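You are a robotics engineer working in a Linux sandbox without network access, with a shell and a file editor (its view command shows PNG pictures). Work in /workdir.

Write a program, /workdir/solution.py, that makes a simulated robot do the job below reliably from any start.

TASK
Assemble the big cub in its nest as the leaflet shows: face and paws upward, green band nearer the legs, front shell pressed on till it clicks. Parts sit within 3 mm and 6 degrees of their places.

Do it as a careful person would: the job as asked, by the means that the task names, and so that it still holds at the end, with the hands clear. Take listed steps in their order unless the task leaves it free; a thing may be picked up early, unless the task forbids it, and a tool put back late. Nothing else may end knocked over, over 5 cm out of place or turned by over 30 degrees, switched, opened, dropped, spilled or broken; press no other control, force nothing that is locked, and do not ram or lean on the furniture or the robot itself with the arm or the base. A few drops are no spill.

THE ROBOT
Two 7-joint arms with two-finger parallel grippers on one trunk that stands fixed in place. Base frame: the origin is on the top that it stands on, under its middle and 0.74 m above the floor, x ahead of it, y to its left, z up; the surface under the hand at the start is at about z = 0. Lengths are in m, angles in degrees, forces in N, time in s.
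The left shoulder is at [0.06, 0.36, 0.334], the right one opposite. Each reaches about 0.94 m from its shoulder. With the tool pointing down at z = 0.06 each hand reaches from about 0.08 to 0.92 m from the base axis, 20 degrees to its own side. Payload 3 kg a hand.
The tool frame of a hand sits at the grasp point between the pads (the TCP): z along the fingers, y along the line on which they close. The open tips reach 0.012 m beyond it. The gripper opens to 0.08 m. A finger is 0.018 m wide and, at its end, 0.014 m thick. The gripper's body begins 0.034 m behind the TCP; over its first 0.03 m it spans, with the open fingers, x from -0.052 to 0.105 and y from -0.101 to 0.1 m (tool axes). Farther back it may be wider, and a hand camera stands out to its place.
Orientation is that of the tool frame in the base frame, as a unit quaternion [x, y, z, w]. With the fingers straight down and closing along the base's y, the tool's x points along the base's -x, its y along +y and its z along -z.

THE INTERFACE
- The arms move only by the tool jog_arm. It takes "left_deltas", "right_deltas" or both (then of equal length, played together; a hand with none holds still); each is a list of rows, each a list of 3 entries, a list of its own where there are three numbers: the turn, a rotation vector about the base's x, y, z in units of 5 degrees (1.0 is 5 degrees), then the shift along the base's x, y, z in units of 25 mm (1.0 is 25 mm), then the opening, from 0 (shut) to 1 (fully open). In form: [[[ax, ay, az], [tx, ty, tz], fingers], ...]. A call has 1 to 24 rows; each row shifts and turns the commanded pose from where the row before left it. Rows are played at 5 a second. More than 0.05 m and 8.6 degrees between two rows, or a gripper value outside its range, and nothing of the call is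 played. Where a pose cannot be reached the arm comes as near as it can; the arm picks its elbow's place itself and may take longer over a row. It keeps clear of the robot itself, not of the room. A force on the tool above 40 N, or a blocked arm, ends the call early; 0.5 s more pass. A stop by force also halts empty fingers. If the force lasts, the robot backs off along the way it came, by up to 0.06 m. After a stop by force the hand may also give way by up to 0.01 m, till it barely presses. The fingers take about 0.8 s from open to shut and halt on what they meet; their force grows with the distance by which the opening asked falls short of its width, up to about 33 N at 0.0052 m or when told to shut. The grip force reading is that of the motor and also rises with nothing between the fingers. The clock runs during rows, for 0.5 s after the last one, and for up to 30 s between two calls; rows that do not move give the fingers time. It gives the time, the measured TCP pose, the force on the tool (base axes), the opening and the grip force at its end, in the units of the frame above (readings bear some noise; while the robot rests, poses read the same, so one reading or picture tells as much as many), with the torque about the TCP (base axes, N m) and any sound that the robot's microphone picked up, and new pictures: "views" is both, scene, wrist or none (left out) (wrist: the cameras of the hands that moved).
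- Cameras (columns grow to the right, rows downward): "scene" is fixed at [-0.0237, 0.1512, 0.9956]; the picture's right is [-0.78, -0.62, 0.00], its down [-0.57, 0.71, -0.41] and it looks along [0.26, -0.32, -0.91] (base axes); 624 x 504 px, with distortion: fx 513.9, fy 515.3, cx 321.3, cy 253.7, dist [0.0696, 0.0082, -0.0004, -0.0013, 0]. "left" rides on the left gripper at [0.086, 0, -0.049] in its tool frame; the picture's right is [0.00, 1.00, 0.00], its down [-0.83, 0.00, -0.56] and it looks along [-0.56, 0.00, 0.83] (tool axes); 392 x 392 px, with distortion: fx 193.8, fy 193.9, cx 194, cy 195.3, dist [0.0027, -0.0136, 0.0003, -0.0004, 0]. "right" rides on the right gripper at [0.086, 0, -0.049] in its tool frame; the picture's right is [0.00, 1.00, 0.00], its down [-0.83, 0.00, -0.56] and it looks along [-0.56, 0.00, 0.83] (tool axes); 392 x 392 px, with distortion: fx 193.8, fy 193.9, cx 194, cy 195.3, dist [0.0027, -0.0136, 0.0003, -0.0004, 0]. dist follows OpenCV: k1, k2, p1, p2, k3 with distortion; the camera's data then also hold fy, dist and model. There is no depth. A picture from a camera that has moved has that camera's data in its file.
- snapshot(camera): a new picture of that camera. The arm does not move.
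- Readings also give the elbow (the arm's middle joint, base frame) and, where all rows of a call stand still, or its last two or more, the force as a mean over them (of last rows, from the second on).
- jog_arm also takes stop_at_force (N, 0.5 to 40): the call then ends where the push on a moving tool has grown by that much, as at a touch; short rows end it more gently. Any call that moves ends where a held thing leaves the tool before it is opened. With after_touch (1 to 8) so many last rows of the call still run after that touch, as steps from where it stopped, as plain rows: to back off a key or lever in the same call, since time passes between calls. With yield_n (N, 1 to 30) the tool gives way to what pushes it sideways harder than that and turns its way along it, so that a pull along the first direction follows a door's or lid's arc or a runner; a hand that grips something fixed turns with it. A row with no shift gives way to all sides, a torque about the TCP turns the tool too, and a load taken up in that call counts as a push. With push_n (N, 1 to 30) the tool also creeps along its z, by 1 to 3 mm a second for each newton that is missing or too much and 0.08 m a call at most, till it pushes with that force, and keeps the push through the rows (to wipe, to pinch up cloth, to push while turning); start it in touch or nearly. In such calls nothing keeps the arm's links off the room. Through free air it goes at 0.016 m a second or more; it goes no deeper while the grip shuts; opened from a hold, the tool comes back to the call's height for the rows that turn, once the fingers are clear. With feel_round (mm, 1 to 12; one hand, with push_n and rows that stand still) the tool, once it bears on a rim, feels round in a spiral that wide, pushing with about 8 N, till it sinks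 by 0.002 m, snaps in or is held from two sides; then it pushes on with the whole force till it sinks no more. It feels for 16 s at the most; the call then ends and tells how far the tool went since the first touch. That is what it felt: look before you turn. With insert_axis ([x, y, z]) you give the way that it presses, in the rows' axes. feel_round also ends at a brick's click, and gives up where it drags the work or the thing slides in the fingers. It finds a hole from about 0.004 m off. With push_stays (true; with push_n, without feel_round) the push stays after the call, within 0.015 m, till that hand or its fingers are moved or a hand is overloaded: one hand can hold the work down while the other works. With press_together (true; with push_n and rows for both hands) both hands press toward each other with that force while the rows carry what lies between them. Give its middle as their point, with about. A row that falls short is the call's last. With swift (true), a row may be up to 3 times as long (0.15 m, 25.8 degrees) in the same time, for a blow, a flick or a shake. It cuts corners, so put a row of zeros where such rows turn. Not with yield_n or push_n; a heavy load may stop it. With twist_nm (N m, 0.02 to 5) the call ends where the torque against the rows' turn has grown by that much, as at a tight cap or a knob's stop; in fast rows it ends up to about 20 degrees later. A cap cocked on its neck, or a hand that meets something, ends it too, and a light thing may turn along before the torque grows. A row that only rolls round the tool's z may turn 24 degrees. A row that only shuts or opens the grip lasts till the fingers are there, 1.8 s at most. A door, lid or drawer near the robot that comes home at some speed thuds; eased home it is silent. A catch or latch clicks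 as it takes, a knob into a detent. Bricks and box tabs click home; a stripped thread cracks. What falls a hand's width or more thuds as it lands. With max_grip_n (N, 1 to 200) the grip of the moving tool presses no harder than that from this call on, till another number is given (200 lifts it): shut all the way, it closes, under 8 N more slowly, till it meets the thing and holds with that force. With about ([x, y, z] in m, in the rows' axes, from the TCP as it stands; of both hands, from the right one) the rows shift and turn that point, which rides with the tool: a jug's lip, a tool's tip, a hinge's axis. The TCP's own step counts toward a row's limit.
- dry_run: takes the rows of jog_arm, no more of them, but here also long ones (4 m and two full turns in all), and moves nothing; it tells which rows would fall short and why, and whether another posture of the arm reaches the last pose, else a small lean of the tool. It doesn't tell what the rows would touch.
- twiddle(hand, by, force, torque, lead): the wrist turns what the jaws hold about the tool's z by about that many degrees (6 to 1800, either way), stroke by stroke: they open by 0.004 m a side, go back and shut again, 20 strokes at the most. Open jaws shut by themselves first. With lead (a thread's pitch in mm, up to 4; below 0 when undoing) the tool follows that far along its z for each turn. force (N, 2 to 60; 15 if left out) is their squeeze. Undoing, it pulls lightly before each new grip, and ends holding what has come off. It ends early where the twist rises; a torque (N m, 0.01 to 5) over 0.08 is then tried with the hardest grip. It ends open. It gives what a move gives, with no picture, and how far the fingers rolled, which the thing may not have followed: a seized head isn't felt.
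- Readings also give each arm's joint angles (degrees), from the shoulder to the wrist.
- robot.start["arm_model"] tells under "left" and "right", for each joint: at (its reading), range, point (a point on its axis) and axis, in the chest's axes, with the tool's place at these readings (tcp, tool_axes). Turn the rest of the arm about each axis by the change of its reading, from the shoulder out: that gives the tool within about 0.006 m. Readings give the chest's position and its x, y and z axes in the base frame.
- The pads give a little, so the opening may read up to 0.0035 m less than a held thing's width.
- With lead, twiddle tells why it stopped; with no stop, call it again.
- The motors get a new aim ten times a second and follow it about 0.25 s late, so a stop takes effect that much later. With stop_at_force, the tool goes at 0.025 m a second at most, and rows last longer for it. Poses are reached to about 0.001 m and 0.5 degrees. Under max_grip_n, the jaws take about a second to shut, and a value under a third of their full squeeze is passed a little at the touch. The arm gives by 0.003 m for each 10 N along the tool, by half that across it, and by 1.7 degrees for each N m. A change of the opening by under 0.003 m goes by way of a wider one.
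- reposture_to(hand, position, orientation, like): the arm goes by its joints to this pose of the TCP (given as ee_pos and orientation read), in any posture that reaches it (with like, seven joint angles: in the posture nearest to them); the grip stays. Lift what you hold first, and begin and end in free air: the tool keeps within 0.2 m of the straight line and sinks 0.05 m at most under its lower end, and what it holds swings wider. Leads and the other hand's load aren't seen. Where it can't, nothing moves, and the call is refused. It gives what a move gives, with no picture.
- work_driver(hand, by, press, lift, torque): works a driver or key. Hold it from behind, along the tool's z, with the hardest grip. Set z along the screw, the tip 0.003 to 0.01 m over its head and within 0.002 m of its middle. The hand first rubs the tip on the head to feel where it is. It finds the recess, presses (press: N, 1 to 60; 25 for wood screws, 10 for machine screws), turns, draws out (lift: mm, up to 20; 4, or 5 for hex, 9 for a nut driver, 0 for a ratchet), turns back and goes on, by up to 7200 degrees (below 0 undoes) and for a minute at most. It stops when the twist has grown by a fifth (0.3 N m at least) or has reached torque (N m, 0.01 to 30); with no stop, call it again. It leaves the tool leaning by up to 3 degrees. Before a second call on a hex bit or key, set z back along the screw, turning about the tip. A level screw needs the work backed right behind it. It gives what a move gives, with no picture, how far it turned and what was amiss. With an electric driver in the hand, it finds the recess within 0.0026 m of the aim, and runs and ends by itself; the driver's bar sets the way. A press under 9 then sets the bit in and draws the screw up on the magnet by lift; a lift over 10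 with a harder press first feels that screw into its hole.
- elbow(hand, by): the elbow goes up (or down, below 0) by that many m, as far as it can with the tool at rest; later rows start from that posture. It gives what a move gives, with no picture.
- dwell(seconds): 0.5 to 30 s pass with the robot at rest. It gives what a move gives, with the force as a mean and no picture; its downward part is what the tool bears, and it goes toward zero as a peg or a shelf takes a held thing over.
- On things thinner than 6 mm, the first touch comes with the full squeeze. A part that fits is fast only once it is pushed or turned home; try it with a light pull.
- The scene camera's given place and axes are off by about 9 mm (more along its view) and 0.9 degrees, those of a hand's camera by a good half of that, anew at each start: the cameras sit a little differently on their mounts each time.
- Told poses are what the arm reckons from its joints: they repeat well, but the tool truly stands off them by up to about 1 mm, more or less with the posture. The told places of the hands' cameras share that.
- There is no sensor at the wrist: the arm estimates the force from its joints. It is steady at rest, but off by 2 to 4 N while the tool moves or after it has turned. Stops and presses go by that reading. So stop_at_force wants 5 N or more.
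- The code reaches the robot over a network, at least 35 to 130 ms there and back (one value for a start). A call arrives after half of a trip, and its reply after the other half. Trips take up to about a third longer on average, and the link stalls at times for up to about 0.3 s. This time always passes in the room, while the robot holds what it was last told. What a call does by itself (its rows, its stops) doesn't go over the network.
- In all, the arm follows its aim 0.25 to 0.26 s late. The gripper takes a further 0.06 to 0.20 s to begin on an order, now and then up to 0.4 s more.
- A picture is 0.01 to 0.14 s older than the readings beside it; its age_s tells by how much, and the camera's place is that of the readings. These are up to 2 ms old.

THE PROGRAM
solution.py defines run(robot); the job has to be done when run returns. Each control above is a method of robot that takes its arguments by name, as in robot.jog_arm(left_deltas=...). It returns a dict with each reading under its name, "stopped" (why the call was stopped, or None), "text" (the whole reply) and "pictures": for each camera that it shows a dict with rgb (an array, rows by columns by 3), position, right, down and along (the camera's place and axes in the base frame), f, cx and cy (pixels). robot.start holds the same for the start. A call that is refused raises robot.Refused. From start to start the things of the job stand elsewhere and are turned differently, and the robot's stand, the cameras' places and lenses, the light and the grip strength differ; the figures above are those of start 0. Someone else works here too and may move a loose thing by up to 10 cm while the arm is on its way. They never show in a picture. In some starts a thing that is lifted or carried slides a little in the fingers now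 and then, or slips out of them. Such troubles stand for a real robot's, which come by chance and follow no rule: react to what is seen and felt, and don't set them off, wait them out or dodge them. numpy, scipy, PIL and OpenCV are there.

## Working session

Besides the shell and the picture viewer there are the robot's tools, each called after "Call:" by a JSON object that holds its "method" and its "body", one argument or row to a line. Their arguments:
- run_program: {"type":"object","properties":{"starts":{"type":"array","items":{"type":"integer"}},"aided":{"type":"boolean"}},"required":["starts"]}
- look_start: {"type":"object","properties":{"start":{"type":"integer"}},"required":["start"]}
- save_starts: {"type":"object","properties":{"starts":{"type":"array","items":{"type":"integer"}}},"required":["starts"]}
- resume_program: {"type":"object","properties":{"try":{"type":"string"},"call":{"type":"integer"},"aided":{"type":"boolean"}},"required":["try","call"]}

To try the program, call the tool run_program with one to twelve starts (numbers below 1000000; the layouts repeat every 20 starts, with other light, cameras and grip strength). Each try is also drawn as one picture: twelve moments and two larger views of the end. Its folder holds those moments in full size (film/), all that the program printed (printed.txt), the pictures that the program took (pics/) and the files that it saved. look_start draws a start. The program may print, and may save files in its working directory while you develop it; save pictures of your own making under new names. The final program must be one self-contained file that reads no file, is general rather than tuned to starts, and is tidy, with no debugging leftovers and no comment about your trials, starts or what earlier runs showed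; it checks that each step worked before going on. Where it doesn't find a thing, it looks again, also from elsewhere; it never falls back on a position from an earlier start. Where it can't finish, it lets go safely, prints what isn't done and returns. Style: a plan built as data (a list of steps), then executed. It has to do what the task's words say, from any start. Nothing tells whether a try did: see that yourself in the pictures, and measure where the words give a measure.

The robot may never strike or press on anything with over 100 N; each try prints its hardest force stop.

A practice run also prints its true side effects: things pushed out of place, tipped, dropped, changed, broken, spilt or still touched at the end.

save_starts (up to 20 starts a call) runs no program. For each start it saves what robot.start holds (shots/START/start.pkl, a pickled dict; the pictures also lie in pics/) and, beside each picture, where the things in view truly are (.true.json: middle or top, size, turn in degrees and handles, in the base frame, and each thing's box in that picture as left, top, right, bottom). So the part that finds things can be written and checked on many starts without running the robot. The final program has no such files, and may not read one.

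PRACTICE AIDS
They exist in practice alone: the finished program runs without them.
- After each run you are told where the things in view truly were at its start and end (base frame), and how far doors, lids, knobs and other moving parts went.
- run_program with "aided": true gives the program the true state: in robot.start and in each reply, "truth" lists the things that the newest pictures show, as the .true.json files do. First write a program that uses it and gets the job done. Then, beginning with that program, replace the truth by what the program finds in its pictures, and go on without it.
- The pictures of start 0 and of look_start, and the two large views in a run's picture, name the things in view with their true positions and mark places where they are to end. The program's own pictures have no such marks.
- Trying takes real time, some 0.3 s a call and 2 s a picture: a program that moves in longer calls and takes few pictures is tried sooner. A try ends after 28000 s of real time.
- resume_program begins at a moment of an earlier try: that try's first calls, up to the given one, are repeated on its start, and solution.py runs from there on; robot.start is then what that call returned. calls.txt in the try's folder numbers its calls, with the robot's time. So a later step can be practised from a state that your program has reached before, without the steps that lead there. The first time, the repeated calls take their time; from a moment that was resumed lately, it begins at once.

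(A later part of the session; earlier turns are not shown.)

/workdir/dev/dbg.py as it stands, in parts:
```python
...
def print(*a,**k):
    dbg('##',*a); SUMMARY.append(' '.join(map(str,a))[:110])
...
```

```bash
cd /workdir; head -5 runs/039_start119/calls.txt; for d in runs/03[789]_start1*; do echo "$d clicks: $(grep -c -i click $d/calls.txt) thuds: $(grep -c -i thud $d/calls.txt) last pics: $(ls $d/pics/*.png | tail -2 | xargs -n1 basename | tr '\n' ' ')"; done; grep -n -i "left the tool" -B4 -A6 runs/039_start119/calls.txt | cut -c1-260; cat runs/037_start100/pics/332_left.json
```

```text
1 1.2 s jog_arm
2 4.1 s jog_arm
3 5.2 s jog_arm
4 7.2 s jog_arm
5 9.0 s reposture_to
runs/037_start100 clicks: 0 thuds: 0 last pics: 329_left.png 332_left.png 
runs/037_start101 clicks: 0 thuds: 0 last pics: 324_left.png 331_left.png 
runs/037_start102 clicks: 0 thuds: 0 last pics: 342_right.png 345_right.png 
runs/037_start103 clicks: 0 thuds: 0 last pics: 348_left.png 354_left.png 
runs/037_start104 clicks: 0 thuds: 0 last pics: 367_left.png 373_left.png 
runs/037_start105 clicks: 0 thuds: 0 last pics: 423_right.png 426_right.png 
runs/038_start106 clicks: 0 thuds: 0 last pics: 336_right.png 342_right.png 
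runs/038_start107 clicks: 0 thuds: 0 last pics: 360_right.png 367_right.png 
runs/038_start108 clicks: 0 thuds: 0 last pics: 334_left.png 337_left.png 
runs/038_start109 clicks: 0 thuds: 0 last pics: 303_right.png 307_right.png 
runs/038_start110 clicks: 0 thuds: 0 last pics: 319_left.png 322_left.png 
runs/038_start111 clicks: 0 thuds: 0 last pics: 333_left.png 337_left.png 
runs/038_start112 clicks: 0 thuds: 0 last pics: 330_right.png 334_right.png 
runs/039_start113 clicks: 0 thuds: 0 last pics: 341_right.png 345_right.png 
runs/039_start114 clicks: 0 thuds: 0 last pics: 317_left.png 320_left.png 
runs/039_start115 clicks: 0 thuds: 0 last pics: 446_right.png 450_right.png 
runs/039_start116 clicks: 0 thuds: 0 last pics: 485_right.png 489_right.png 
runs/039_start117 clicks: 0 thuds: 0 last pics: 410_right.png 413_right.png 
runs/039_start118 clicks: 0 thuds: 0 last pics: 350_right.png 353_right.png 
runs/039_start119 clicks: 0 thuds: 0 last pics: 332_right.png 336_right.png 
{"position": [0.2596, -0.0199, 0.1694], "right": [-0.0036, 1.0, 0.0009], "down": [0.947, 0.0031, 0.3211], "along": [0.3211, 0.002, -0.947], "f": 193.8, "cx": 194.0, "cy": 195.3, "fy": 193.9, "dist": [0.0027, -0.0136, 0.0003, -0.0004, 0], "model": "radial", "age_s": 0.023}
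```

View /workdir/runs/039_start119/film.png

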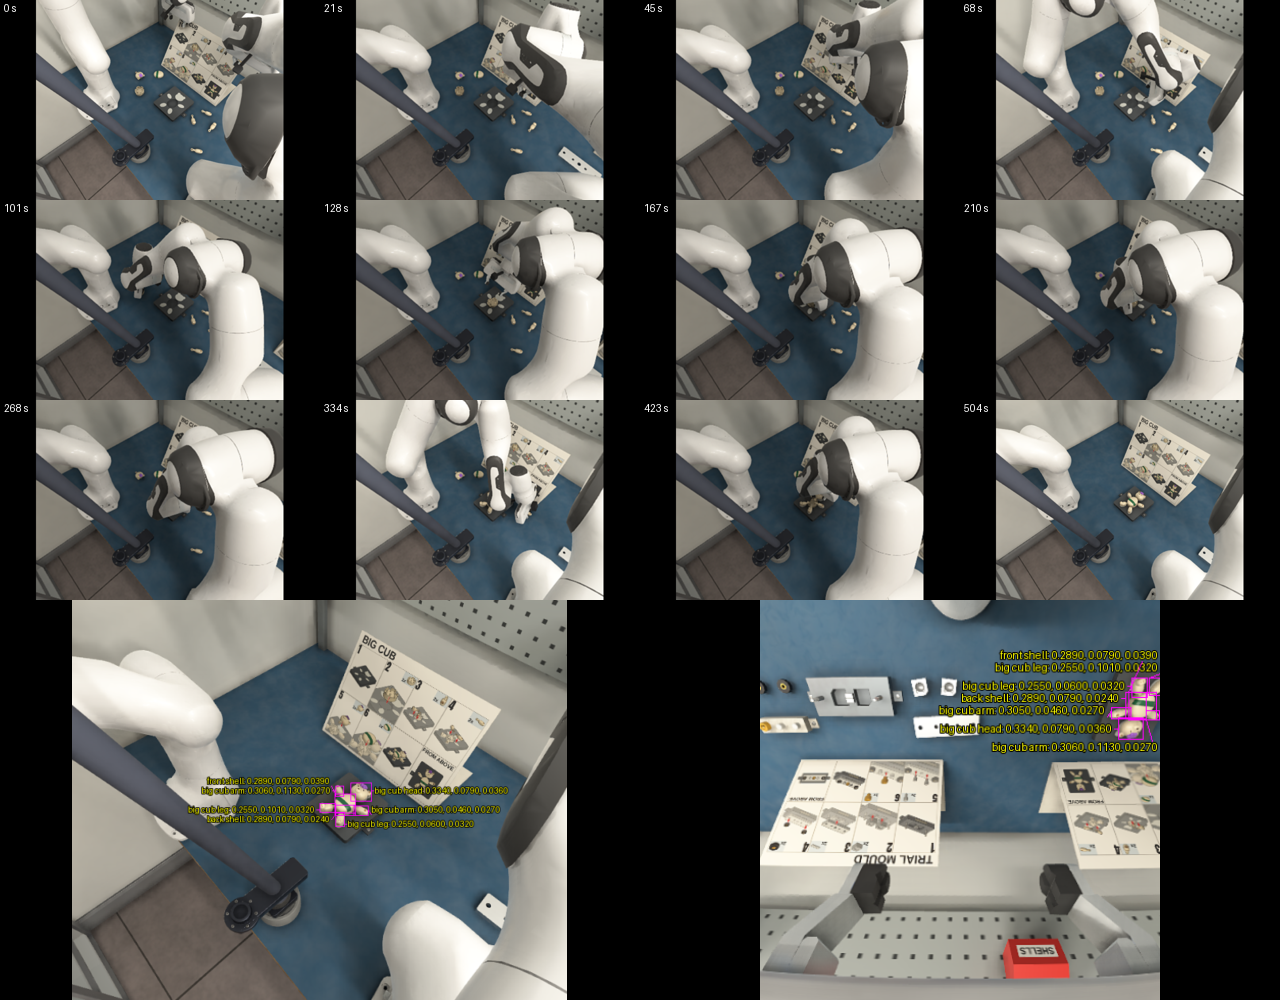

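```bash
cd /workdir; grep -n -i "click" solution.py; cat > /tmp/mont.py <<'E'
import glob, json, numpy as np, cv2
nest={100:(.29,-.02),101:(.241,.03),102:(.29,-.02),103:(.29,.03),104:(.24,.03),105:(.241,.03),106:(.241,.029),107:(.29,.08),108:(.291,-.021),109:(.29,.08),110:(.291,-.02),111:(.291,.08),112:(.29,.13),113:(.24,.08),114:(.291,.03),115:(.14,-.019),116:(.24,.03),117:(.241,.031),118:(.24,.03),119:(.289,.079)}
tiles=[]
for s,(x,y) in nest.items():
    d=glob.glob(f'runs/03[789]_start{s}')[0]
    f=sorted(glob.glob(d+'/pics/*.png'))[-1]
    c=json.load(open(f[:-4]+'.json')); im=cv2.imread(f)
    n=300; u,v=np.meshgrid(np.linspace(.075,-.075,n),np.linspace(.075,-.075,n))
    P=np.stack([x+v,y+u,np.full_like(u,.04)],-1)-c['position']
    z=P@c['along']; mx=c['cx']+c['f']*(P@c['right'])/z; my=c['cy']+c['f']*(P@c['down'])/z
    t=cv2.remap(im,mx.astype('f4'),my.astype('f4'),cv2.INTER_CUBIC)
    cv2.putText(t,str(s),(4,20),0,.7,(0,255,255),2); tiles.append(t)
cv2.imwrite('/tmp/ends.png',np.vstack([np.hstack(tiles[i:i+5]) for i in range(0,20,5)]))
E
python3 /tmp/mont.py
```

```text
5:clicks. The steps are listed in PLAN, at the end of this file.
1396:    def clicked(self):
1791:        if not self.clicked:
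1803:            if not self.clicked:
1805:            if force > (4 if not press else 6 if self.clicked else 25):
1844:        for name in [] if self.clicked else self.amiss:
1930:        """If the front shell has not clicked yet: presses on it with the fingertips."""
1932:        if self.clicked:
1939:            if self.clicked or force > 25:
1942:        if not self.clicked:
1947:            raise Trouble("the front shell did not click")
2007:    ("pressing the front shell till it clicks", Job.press_home),
```

View /tmp/ends.png

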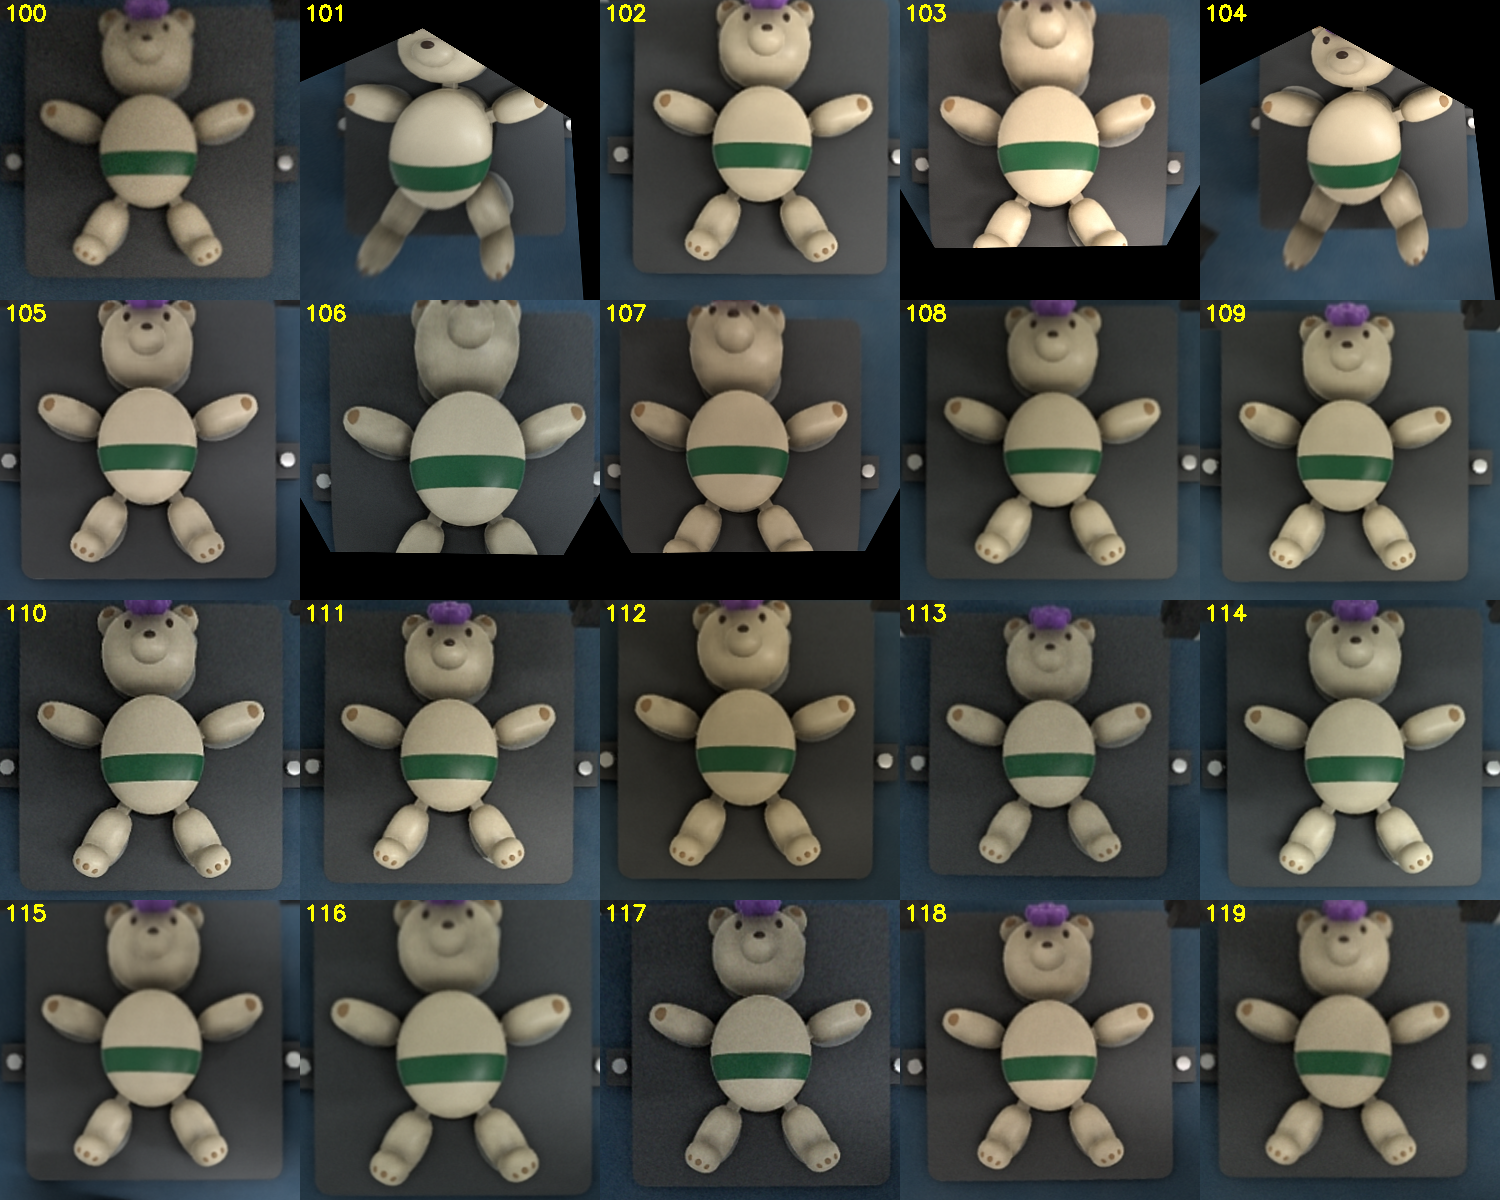

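```bash
cd /workdir; sed -n 1394,1400p solution.py; grep -n "fingers met something" -B14 solution.py; cat > /tmp/m2.py <<'E'
import glob, cv2, numpy as np
t=[]
for s in (103,106,107):
    d=glob.glob(f'runs/03[789]_start{s}')[0]
    f=sorted(glob.glob(d+'/pics/*.png'))[-2]
    t.append(cv2.resize(cv2.imread(f),(500,500),interpolation=cv2.INTER_CUBIC))
cv2.imwrite('/tmp/feet.png',np.hstack(t))
fs=sorted(glob.glob('runs/039_start119/pics/*.png'))
print([f.split('/')[-1] for f in fs[:40]])
E
python3 /tmp/m2.py; sed -n 30,95p runs/039_start119/calls.txt | tr '\n' ';'
```

```text
    @property
    def clicked(self):
        return any("snap" in hand.heard for hand in self.hands.values())

    @property
    def nearest_hand(self):
1639-
1640-    def hover(self, part, grasp):
1641-        """Goes over a part and gives a picture of it."""
1642-        hand, self.trying = grasp.hand, grasp.key
1643-        hand.other.park()
1644-        hand.glide(opening=grasp.opening)
1645-        hand.travel(shift(z=HOVER) @ part.place @ grasp.frame, grasp.posture)
1646-        hand.glide(opening=grasp.width + 0.03, rest=1)
1647-        return hand.look()
1648-
1649-    def grip(self, part, grasp):
1650-        """Goes down round a part and shuts the fingers on it."""
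1651-        hand, kind, aim = grasp.hand, part.kind, part.place @ grasp.frame
1652-        if hand.glide(shift(z=0.02) @ aim, opening=grasp.opening) or hand.glide(aim, step=0.004, stop_at_force=12):
1653:            raise Trouble(f"the fingers met something on their way to the {kind.name}")
--
1699-        self.shaken |= part in self.strays()
1700-        if grasp.stroke:
1701-            return self.roll(part, grasp)
1702-        self.grip(part, grasp)
1703-        grasp.hand.glide(shift(z=HOVER) @ grasp.hand.aim, step=0.008, rest=1)
1704-        self.check_grip()
1705-        if grasp.seats:
1706-            self.gauge(grasp.hand.look(), settling=True)
1707-
1708-    def roll(self, part, grasp):
1709-        """Lays the shut fingertips on a fallen limb and draws them across it."""
1710-        hand, aim = grasp.hand, part.place @ grasp.frame
1711-        hand.glide(shift(z=0.02) @ aim, opening=0, rest=3)
1712-        if hand.glide(shift(z=0.004) @ aim, step=0.004, rest=2, stop_at_force=12):
1713:            raise Trouble(f"the fingers met something on their way to the {part.kind.name}")
['000_left.png', '000_right.png', '000_scene.png', '011_left.png', '019_right.png', '025_right.png', '030_right.png', '035_right.png', '038_right.png', '048_left.png', '052_left.png', '056_left.png', '060_left.png', '073_right.png', '077_right.png', '082_right.png', '090_right.png', '096_right.png', '101_right.png', '106_right.png', '110_right.png', '115_right.png', '119_right.png', '123_right.png', '130_right.png', '133_right.png', '138_right.png', '142_right.png', '145_right.png', '149_right.png', '152_right.png', '154_right.png', '159_right.png', '164_right.png', '168_right.png', '172_right.png', '176_right.png', '180_right.png', '183_right.png', '185_right.png']
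30 41.7 s jog_arm;31 41.8 s snapshot;32 45.1 s reposture_to;33 46.7 s reposture_to;34 48.3 s reposture_to;35 50.0 s jog_arm;36 51.8 s reposture_to;37 53.6 s reposture_to;38 54.3 s jog_arm;39 54.3 s snapshot;40 57.4 s reposture_to;41 58.2 s jog_arm;42 58.2 s snapshot;43 62.5 s reposture_to;44 63.2 s jog_arm;45 63.3 s snapshot;46 67.0 s reposture_to;47 67.8 s jog_arm;48 67.8 s snapshot;49 82.3 s reposture_to;50 83.8 s reposture_to;51 85.6 s reposture_to;52 86.5 s jog_arm;53 88.9 s reposture_to;54 90.5 s reposture_to;55 92.2 s reposture_to;56 93.0 s reposture_to;57 95.1 s jog_arm;58 95.1 s snapshot;59 100.5 s jog_arm;60 102.3 s jog_arm;61 102.3 s snapshot;62 103.5 s jog_arm;63 105.4 s jog_arm;64 107.2 s jog_arm;65 107.2 s snapshot;66 111.0 s reposture_to;67 113.6 s reposture_to;68 115.2 s jog_arm;69 116.5 s jog_arm;70 118.0 s jog_arm;71 119.2 s jog_arm;72 119.2 s snapshot;73 120.5 s jog_arm;74 122.6 s reposture_to;75 124.5 s reposture_to;76 125.2 s jog_arm;77 125.2 s snapshot;78 127.6 s reposture_to;79 129.2 s reposture_to;80 129.9 s jog_arm;81 130.0 s snapshot;82 132.0 s reposture_to;83 133.6 s reposture_to;84 134.3 s jog_arm;85 134.4 s snapshot;86 136.4 s reposture_to;87 138.0 s reposture_to;88 138.7 s jog_arm;89 138.8 s snapshot;90 157.7 s reposture_to;91 159.1 s reposture_to;92 159.8 s jog_arm;93 159.8 s snapshot;94 162.2 s jog_arm;95 163.8 s reposture_to;
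```

View /tmp/feet.png

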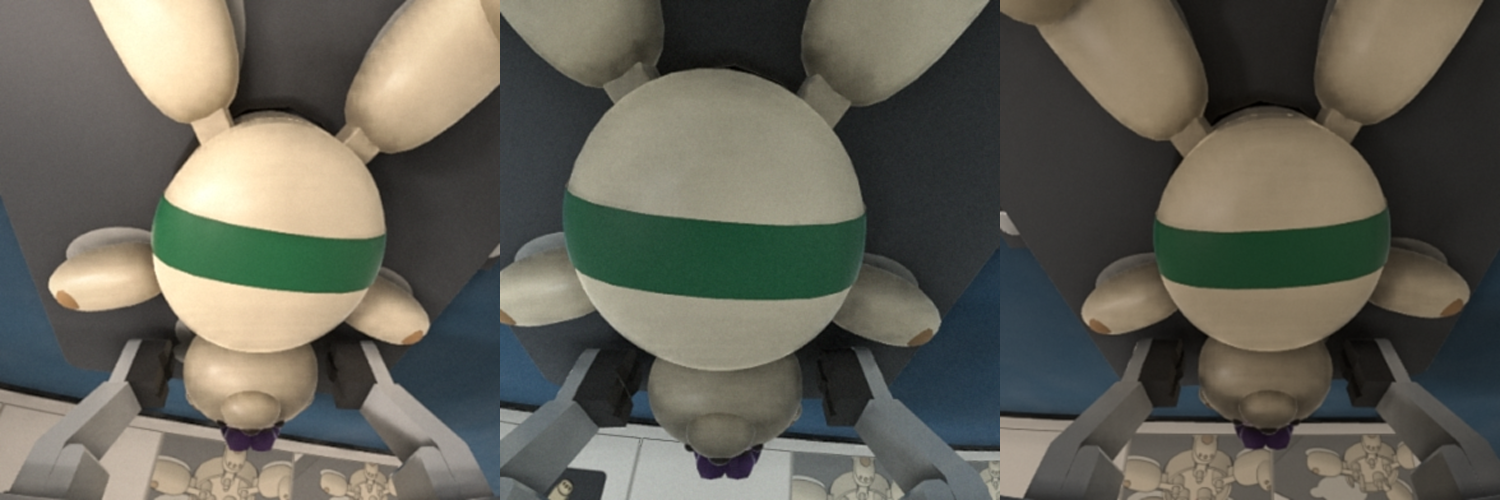

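```bash
cd /workdir; grep -n "def glide" -A42 solution.py; grep -n "def call" -A22 solution.py; cat > /tmp/m3.py <<'E'
import glob, json, cv2, numpy as np
t=[]
for s,(x,y) in {103:(.29,.03),106:(.241,.029),107:(.29,.08)}.items():
    d=glob.glob(f'runs/03[789]_start{s}')[0]
    c=json.load(open(d+'/pics/000_scene.json')); im=cv2.imread(sorted(glob.glob(d+'/film/*.png'))[-1])
    P=np.array([x,y,.03])-c['position']; z=P@c['along']; k=im.shape[1]/624
    u,v=k*(c['cx']+c['f']*(P@c['right'])/z),k*(c['cy']+c['f']*(P@c['down'])/z)
    t.append(cv2.resize(cv2.getRectSubPix(im,(int(110*k),int(110*k)),(u,v)),(480,480),interpolation=cv2.INTER_CUBIC))
r=[cv2.resize(cv2.imread(f'runs/039_start119/pics/{n:03d}_right.png'),(360,360)) for n in (77,82,90,96)]
cv2.imwrite('/tmp/feet.png',np.vstack([np.hstack(t),np.hstack(r)]))
E
python3 /tmp/m3.py
```

```text
888:    def glide(self, aim=None, opening=None, step=0.015, rest=0, **options):
889-        """A short straight move, then some rows at rest. Tells whether it was stopped or fell short."""
890-        aim = self.aim if aim is None else aim
891-        self.opening = self.opening if opening is None else float(min(opening, FULL_OPENING))
892-        rows = self.rows(aim, step) + self.rows(self.aim, step) * rest
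893-        reply = self.call("jog_arm", **{f"{self.side}_deltas": rows}, views="none", **options)
894-        stopped = bool(reply["stopped"]) or "out of reach" in reply["text"]
895-        self.aim = self.tool if stopped else aim
896-        return stopped
897-
898-    def bear_down(self, top, depths):
899-        """Goes down from a pose step by step, and gives after each step the force that the tool has met."""
900-        idle = self.read("ft_force")[2]
901-        for depth in depths:
902-            self.glide(shift(z=-depth) @ top, step=0.004, rest=2)
903-            yield self.read("ft_force")[2] - idle
904-
905-
906-# ---------------------------------------------------------------- fitting shapes to pictures
907-
908-TRUST = np.ones((OTHER + 1, OTHER + 1))  # how much an edge between two colours counts
909-for pair, trust in (((BORE, TABLE), 0), ((BORE, PLATE), 0), ((BORE, MARK), 0), ((PLATE, TABLE), 0), ((CREAM, MARK), 0),
910-                    ((RIM, MARK), 0), ((RIM, CREAM), 0.3), ((PURPLE, CREAM), 0.3), ((PURPLE, TABLE), 0.3),
911-                    ((CREAM, SHADE), 0.4), ((TAN, SHADE), 0)):
912-    TRUST[pair] = TRUST[pair[::-1]] = trust
913-JITTER = np.diag([0.15 * MM] * 3 + [0.0007] * 3 + [0.08]) ** 2  # of one picture: shift, turn and bloom (pixels)
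914-
915-
916-def spreads(along, across, up, roll, pitch, yaw):
917-    """How far a guess may be off in its own frame, given in mm and degrees."""
918-    return np.r_[np.array([along, across, up]) * MM, np.radians([roll, pitch, yaw])]
919-
920-
921-def compare(look, shape, place, others, reach):
922-    """Normal equations for the twist, in the camera's frame, that lays a shape's outline on the picture's edges.
923-
924-    Also gives how much of the outline is to be seen and how much of it lies on an edge, in pixels."""
925-    view = inv(look.eye)
926-    items = [(s, view @ m) for s, m in [(shape, place), *others, *look.fingers]]
927-    edge = Drawing(look, items, look.window(apply(items[0][1], shape.points), 8), 3).outline([0], 1.5)
928-    trust = TRUST[edge["inner"], edge["outer"]] * ramp(edge["place"][:, 2], 0.055, 0.075)
929-    if not trust.any():
930-        return np.zeros((6, 6)), np.zeros(6), np.zeros(2)
736:    def call(self, control, **arguments):
737-        try:
738-            reply = getattr(self.robot, control)(**arguments)
739-        except self.robot.Refused as refusal:
740-            raise Trouble(f"the robot refused {control}: {refusal}") from refusal
741-        self.readings.update(reply)
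742-        self.heard += str(reply.get("heard") or "")
743-        if reply.get("stopped"):
744-            print(reply["stopped"].split(";")[0])
745-        return reply
746-
747-    def look(self):
748-        return Look(self.call("snapshot", camera=self.side)["pictures"][self.side], self)
749-
750-    # -- where it may go
751-
752-    def tool_slack(self, gap, tools, opening, load, margin):
753-        """How much more room than they need the hand, the fingers and the load have at these tool poses."""
754-        fingers = np.concatenate([FINGER_BALLS * (1, side, 1, 1) + (0, side * opening / 2, 0, 0) for side in (1, -1)])
755-        small = np.concatenate([fingers, np.c_[load, 0 * load[:, 0]]])
756-        centres, palm = apply(tools, small[:, :3]), apply(tools, HAND_BALLS[:, :3])
757-        feet = np.concatenate([self.linkage.foot, self.other.linkage.foot])
758-        whole, radii = np.concatenate([centres, palm], 1), np.r_[small[:, 3], HAND_BALLS[:, 3]]
```

View /tmp/feet.png

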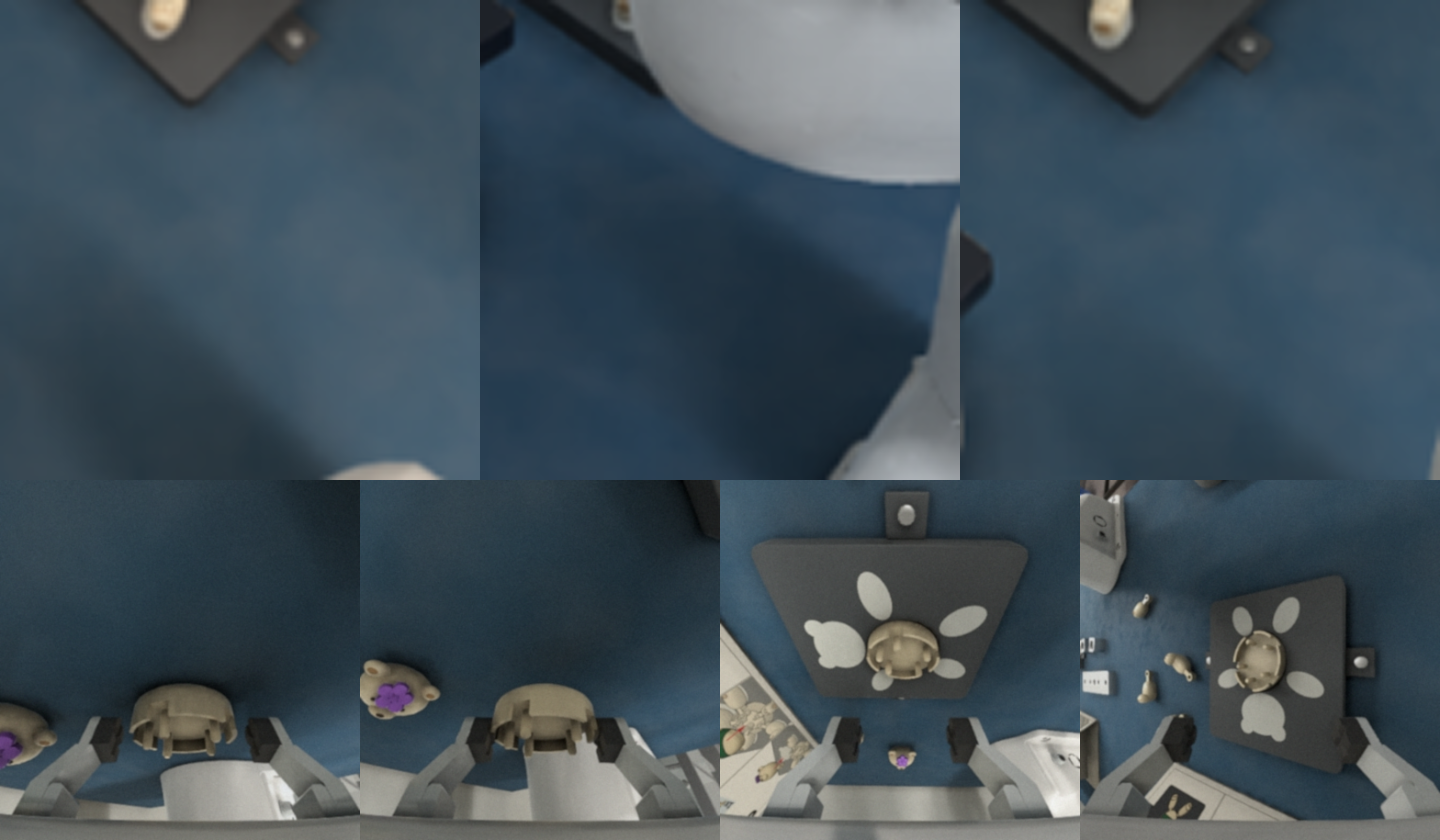

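```bash
cd /workdir; cat > /tmp/m4.py <<'E'
import glob, json, cv2, numpy as np
t=[]
for s,(x,y) in {103:(.29,.03),106:(.241,.029),107:(.29,.08)}.items():
    d=glob.glob(f'runs/03[789]_start{s}')[0]
    im=cv2.imread(sorted(glob.glob(d+'/film/*.png'))[-1]); print(im.shape)
    t.append(im)
cv2.imwrite('/tmp/feet.png',np.hstack(t))
E
python3 /tmp/m4.py
python3 - <<'E'
# widest deviation of the true end turns from the nominal ones, over the 20 tries
rows={100:[-89,-19,-159,60,119,-89,-89],101:[-91,-21,-159,117,59,-91,-91],102:[-91,-161,-21,60,119,-90,-91],103:[-89,-19,-158,61,122,-89,-88],104:[-88,-18,-159,120,61,-88,-88],105:[-90,-160,-20,120,59,-90,-90],106:[-90,-19,-160,62,119,-90,-90],107:[-90,-160,-20,63,119,-89,-90],108:[-90,-160,-20,59,118,-90,-90],109:[-91,-21,-161,118,60,-90,-91],110:[-88,-19,-160,60,118,-88,-88],111:[-90,-159,-19,121,60,-90,-90],112:[-90,-20,-159,62,119,-87,-90],113:[-88,-20,-159,61,120,-90,-88],114:[-90,-19,-161,60,120,-90,-90],115:[-92,-20,-159,61,119,-91,-92],116:[-88,-159,-20,61,121,-89,-88],117:[-90,-159,-18,60,120,-89,-90],118:[-89,-18,-159,60,119,-90,-89],119:[-92,-160,-20,120,59,-91,-92]}
print(max(min(abs(a-n) for n in (-90,-20,-160,60,120)) for r in rows.values() for a in r))
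E
md5sum solution.py runs/039_start119/solution.py runs/037_start100/solution.py
```

```text
(400, 640, 3)
(400, 640, 3)
(400, 640, 3)
3
7e322a95aed3f350822a04093e2bb1bb  solution.py
7e322a95aed3f350822a04093e2bb1bb  runs/039_start119/solution.py
7e322a95aed3f350822a04093e2bb1bb  runs/037_start100/solution.py
```

View /tmp/feet.png

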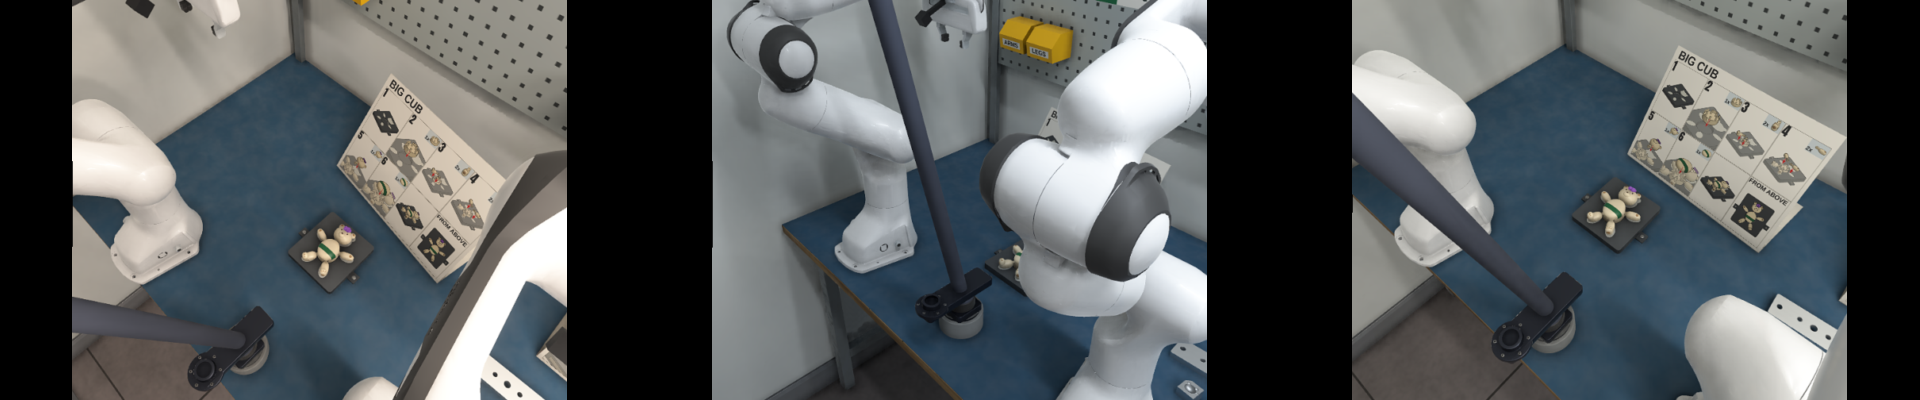

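```bash
cd /workdir; python3 - <<'E'
import glob, cv2, numpy as np
fs=sorted(glob.glob('runs/038_start106/pics/*_[lr]*.png'))[-12:]
t=[cv2.imread(f) for f in fs]
cv2.imwrite('/tmp/feet.png',np.vstack([np.hstack(t[i:i+4]) for i in (0,4,8)]))
E
```

```text
(no output)
```

View /tmp/feet.png

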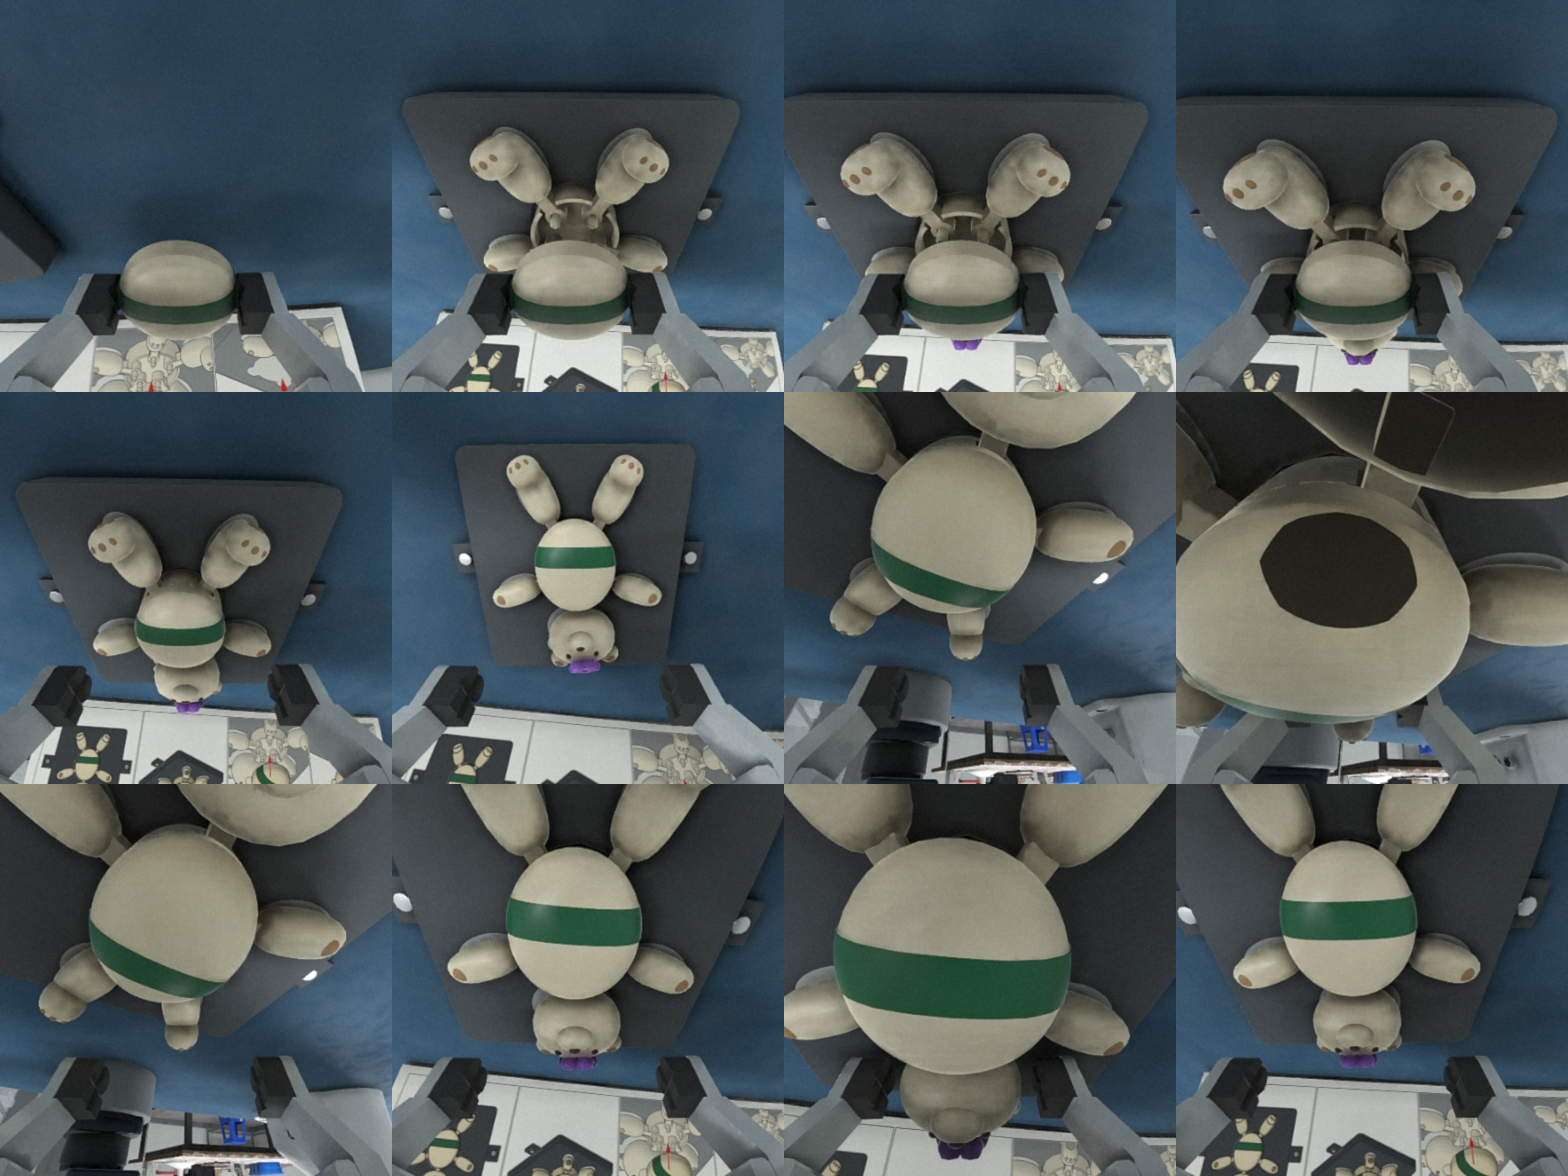

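```bash
cd /workdir; for f in $(ls runs/038_start106/pics/*_[lr]*.json | tail -8); do echo $f $(python3 -c "import json;c=json.load(open('$f'));print(c['position'],c['along'])"); done; grep -n "HAND_BALLS" solution.py | head; grep -n "^HAND_BALLS" -B6 -A10 solution.py; grep -n "def straighten" -A26 solution.py; grep -n "def tool_slack" -A22 solution.py
```

```text
runs/038_start106/pics/309_right.json [0.1474, 0.0278, 0.1243] [0.5793, 0.0121, -0.8151]
runs/038_start106/pics/312_right.json [0.2083, 0.0288, 0.1702] [0.3188, 0.0002, -0.9478]
runs/038_start106/pics/317_right.json [0.2807, 0.0472, 0.1022] [-0.6277, -0.3004, -0.7181]
runs/038_start106/pics/320_right.json [0.2807, 0.046, 0.0676] [-0.6312, -0.2964, -0.7167]
runs/038_start106/pics/327_right.json [0.2779, 0.0512, 0.1024] [-0.604, -0.3475, -0.7173]
runs/038_start106/pics/333_right.json [0.2038, 0.0239, 0.1204] [0.5601, 0.0419, -0.8273]
runs/038_start106/pics/336_right.json [0.2052, 0.0242, 0.0861] [0.5585, 0.051, -0.828]
runs/038_start106/pics/342_right.json [0.2047, 0.0296, 0.1207] [0.5646, -0.0066, -0.8253]
306:HAND_BALLS = np.array([(0, y, z, 0.024) for y in np.linspace(-0.079, 0.079, 7) for z in (-0.057, -0.08)]
369:        balls += [(7, apply(self.tool_at, b[:3]), b[3]) for b in HAND_BALLS]
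756:        centres, palm = apply(tools, small[:, :3]), apply(tools, HAND_BALLS[:, :3])
758:        whole, radii = np.concatenate([centres, palm], 1), np.r_[small[:, 3], HAND_BALLS[:, 3]]
759:        wary = radii + np.r_[np.full(len(small), 0.008), np.full(len(HAND_BALLS), FOOT_ROOM)]
760:        return np.minimum.reduce([gap(centres, small[:, 3]) - margin, gap(palm, HAND_BALLS[:, 3]) - margin - 0.005,
1370:                 (HAND_BALLS[:, 3] + 0.006 - apply(tool, HAND_BALLS[:, :3])[:, 2]).max())
300-             (0.086, 0, -0.0488))  # a hand's camera in its tool frame, as told
301-FULL_OPENING = 0.08
302-TIP = 0.012  # how far the fingertips reach beyond the TCP
303-FOOT_ROOM = 0.045  # the robot lets no wrist or hand come nearer to the foot of an arm
304-
305-# Balls (x, y, z, radius) that cover the hand, in the tool frame, and one finger, from its pad's face.
306:HAND_BALLS = np.array([(0, y, z, 0.024) for y in np.linspace(-0.079, 0.079, 7) for z in (-0.057, -0.08)]
307-                      + [(0.092, 0, -0.069, 0.023), (0.055, 0, -0.087, 0.016), (-0.034, 0, -0.066, 0.025),
308-                         (0, 0, -0.13, 0.048), (0, 0.065, -0.135, 0.033)])
309-FINGER_BALLS = np.array([(x, y, z, 0.0045) for x in (-0.0048, 0.0048) for y in (0.004, 0.010) for z in (0.0078, 0)]
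310-                        + [(0, 0.012, -0.011, 0.011), (0, 0.017, -0.026, 0.012)])
311-
312-
313-def box_gap(points, low, high):
314-    """Signed distance of points from an upright box."""
315-    d = np.maximum(np.asarray(low) - points, points - high)
316-    return np.linalg.norm(np.maximum(d, 0), axis=-1) + np.minimum(d.max(-1), 0)
1909:    def straighten(self, name):
1910-        """Turns a part on its seat till it points the right way."""
1911-        part = self.fitted[name]
1912-        grasps = [grasp.varied(seats=True) for grasp in grasps_of(part, part.kind.holds, self.hands.values())]
1913-        grasp = self.cheapest(grasps, (part.place, HOVER, [part]))
1914-        if grasp and self.inspect(self.hover(part, grasp)).get(name) and abs(self.skew(name)) > 1.5:
1915-            self.grip(part, grasp)
1916-            step = part.place @ turn("z", -self.skew(name)) @ inv(part.place)
1917-            grasp.hand.glide(step @ grasp.hand.aim, step=0.001, rest=2, stop_at_force=10)
1918-            part.place = step @ part.place
1919-            self.verify(self.release(grasp.opening))
1920-
1921-    def true_up(self, degrees=3):
1922-        """Checks the parts put in so far, and straightens those that are turned by more than so much."""
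1923-        self.verify()
1924-        for name, _ in itertools.product(list(SEATS)[:-1], range(2)):
1925-            if name in self.fitted and abs(self.skew(name)) > (2.5 if name == "back shell" else degrees):
1926-                print(f"the {name} is turned by {self.skew(name):.1f} degrees")
1927-                self.straighten(name)
1928-
1929-    def press_home(self):
1930-        """If the front shell has not clicked yet: presses on it with the fingertips."""
1931-        self.fit("front shell")
1932-        if self.clicked:
1933-            return
1934-        hand, top = self.nearest_hand, self.fitted["front shell"].place @ shift(z=0.0172 + TIP)
1935-        hand.glide(opening=0, rest=2)
752:    def tool_slack(self, gap, tools, opening, load, margin):
753-        """How much more room than they need the hand, the fingers and the load have at these tool poses."""
754-        fingers = np.concatenate([FINGER_BALLS * (1, side, 1, 1) + (0, side * opening / 2, 0, 0) for side in (1, -1)])
755-        small = np.concatenate([fingers, np.c_[load, 0 * load[:, 0]]])
756-        centres, palm = apply(tools, small[:, :3]), apply(tools, HAND_BALLS[:, :3])
757-        feet = np.concatenate([self.linkage.foot, self.other.linkage.foot])
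758-        whole, radii = np.concatenate([centres, palm], 1), np.r_[small[:, 3], HAND_BALLS[:, 3]]
759-        wary = radii + np.r_[np.full(len(small), 0.008), np.full(len(HAND_BALLS), FOOT_ROOM)]
760-        return np.minimum.reduce([gap(centres, small[:, 3]) - margin, gap(palm, HAND_BALLS[:, 3]) - margin - 0.005,
761-                                  (mast_gap(whole) - radii).min(1), ball_gaps(whole, wary, feet[:, :3], feet[:, 3])])
762-
763-    def arm_slack(self, gap, postures, other_posture):
764-        """The same for the arm's links, and the tool's poses."""
765-        tools, balls = self.linkage.body(postures)
766-        links = (self.linkage.link >= 2) & (self.linkage.link < 7)
767-        return np.minimum(gap(balls[:, links], self.linkage.radii[links]) - 0.012,
768-                          self.linkage.own_gap(balls, self.other.linkage, other_posture)), tools
769-
770-    def slack_now(self, gap):
771-        return self.arm_slack(gap, self.posture, self.other.posture)[0][0]
772-
773-    def follow(self, gap, chains, seeds):
774-        """For chains of tool poses, each begun near its seed: the first posture, its cost and the least slack."""
```

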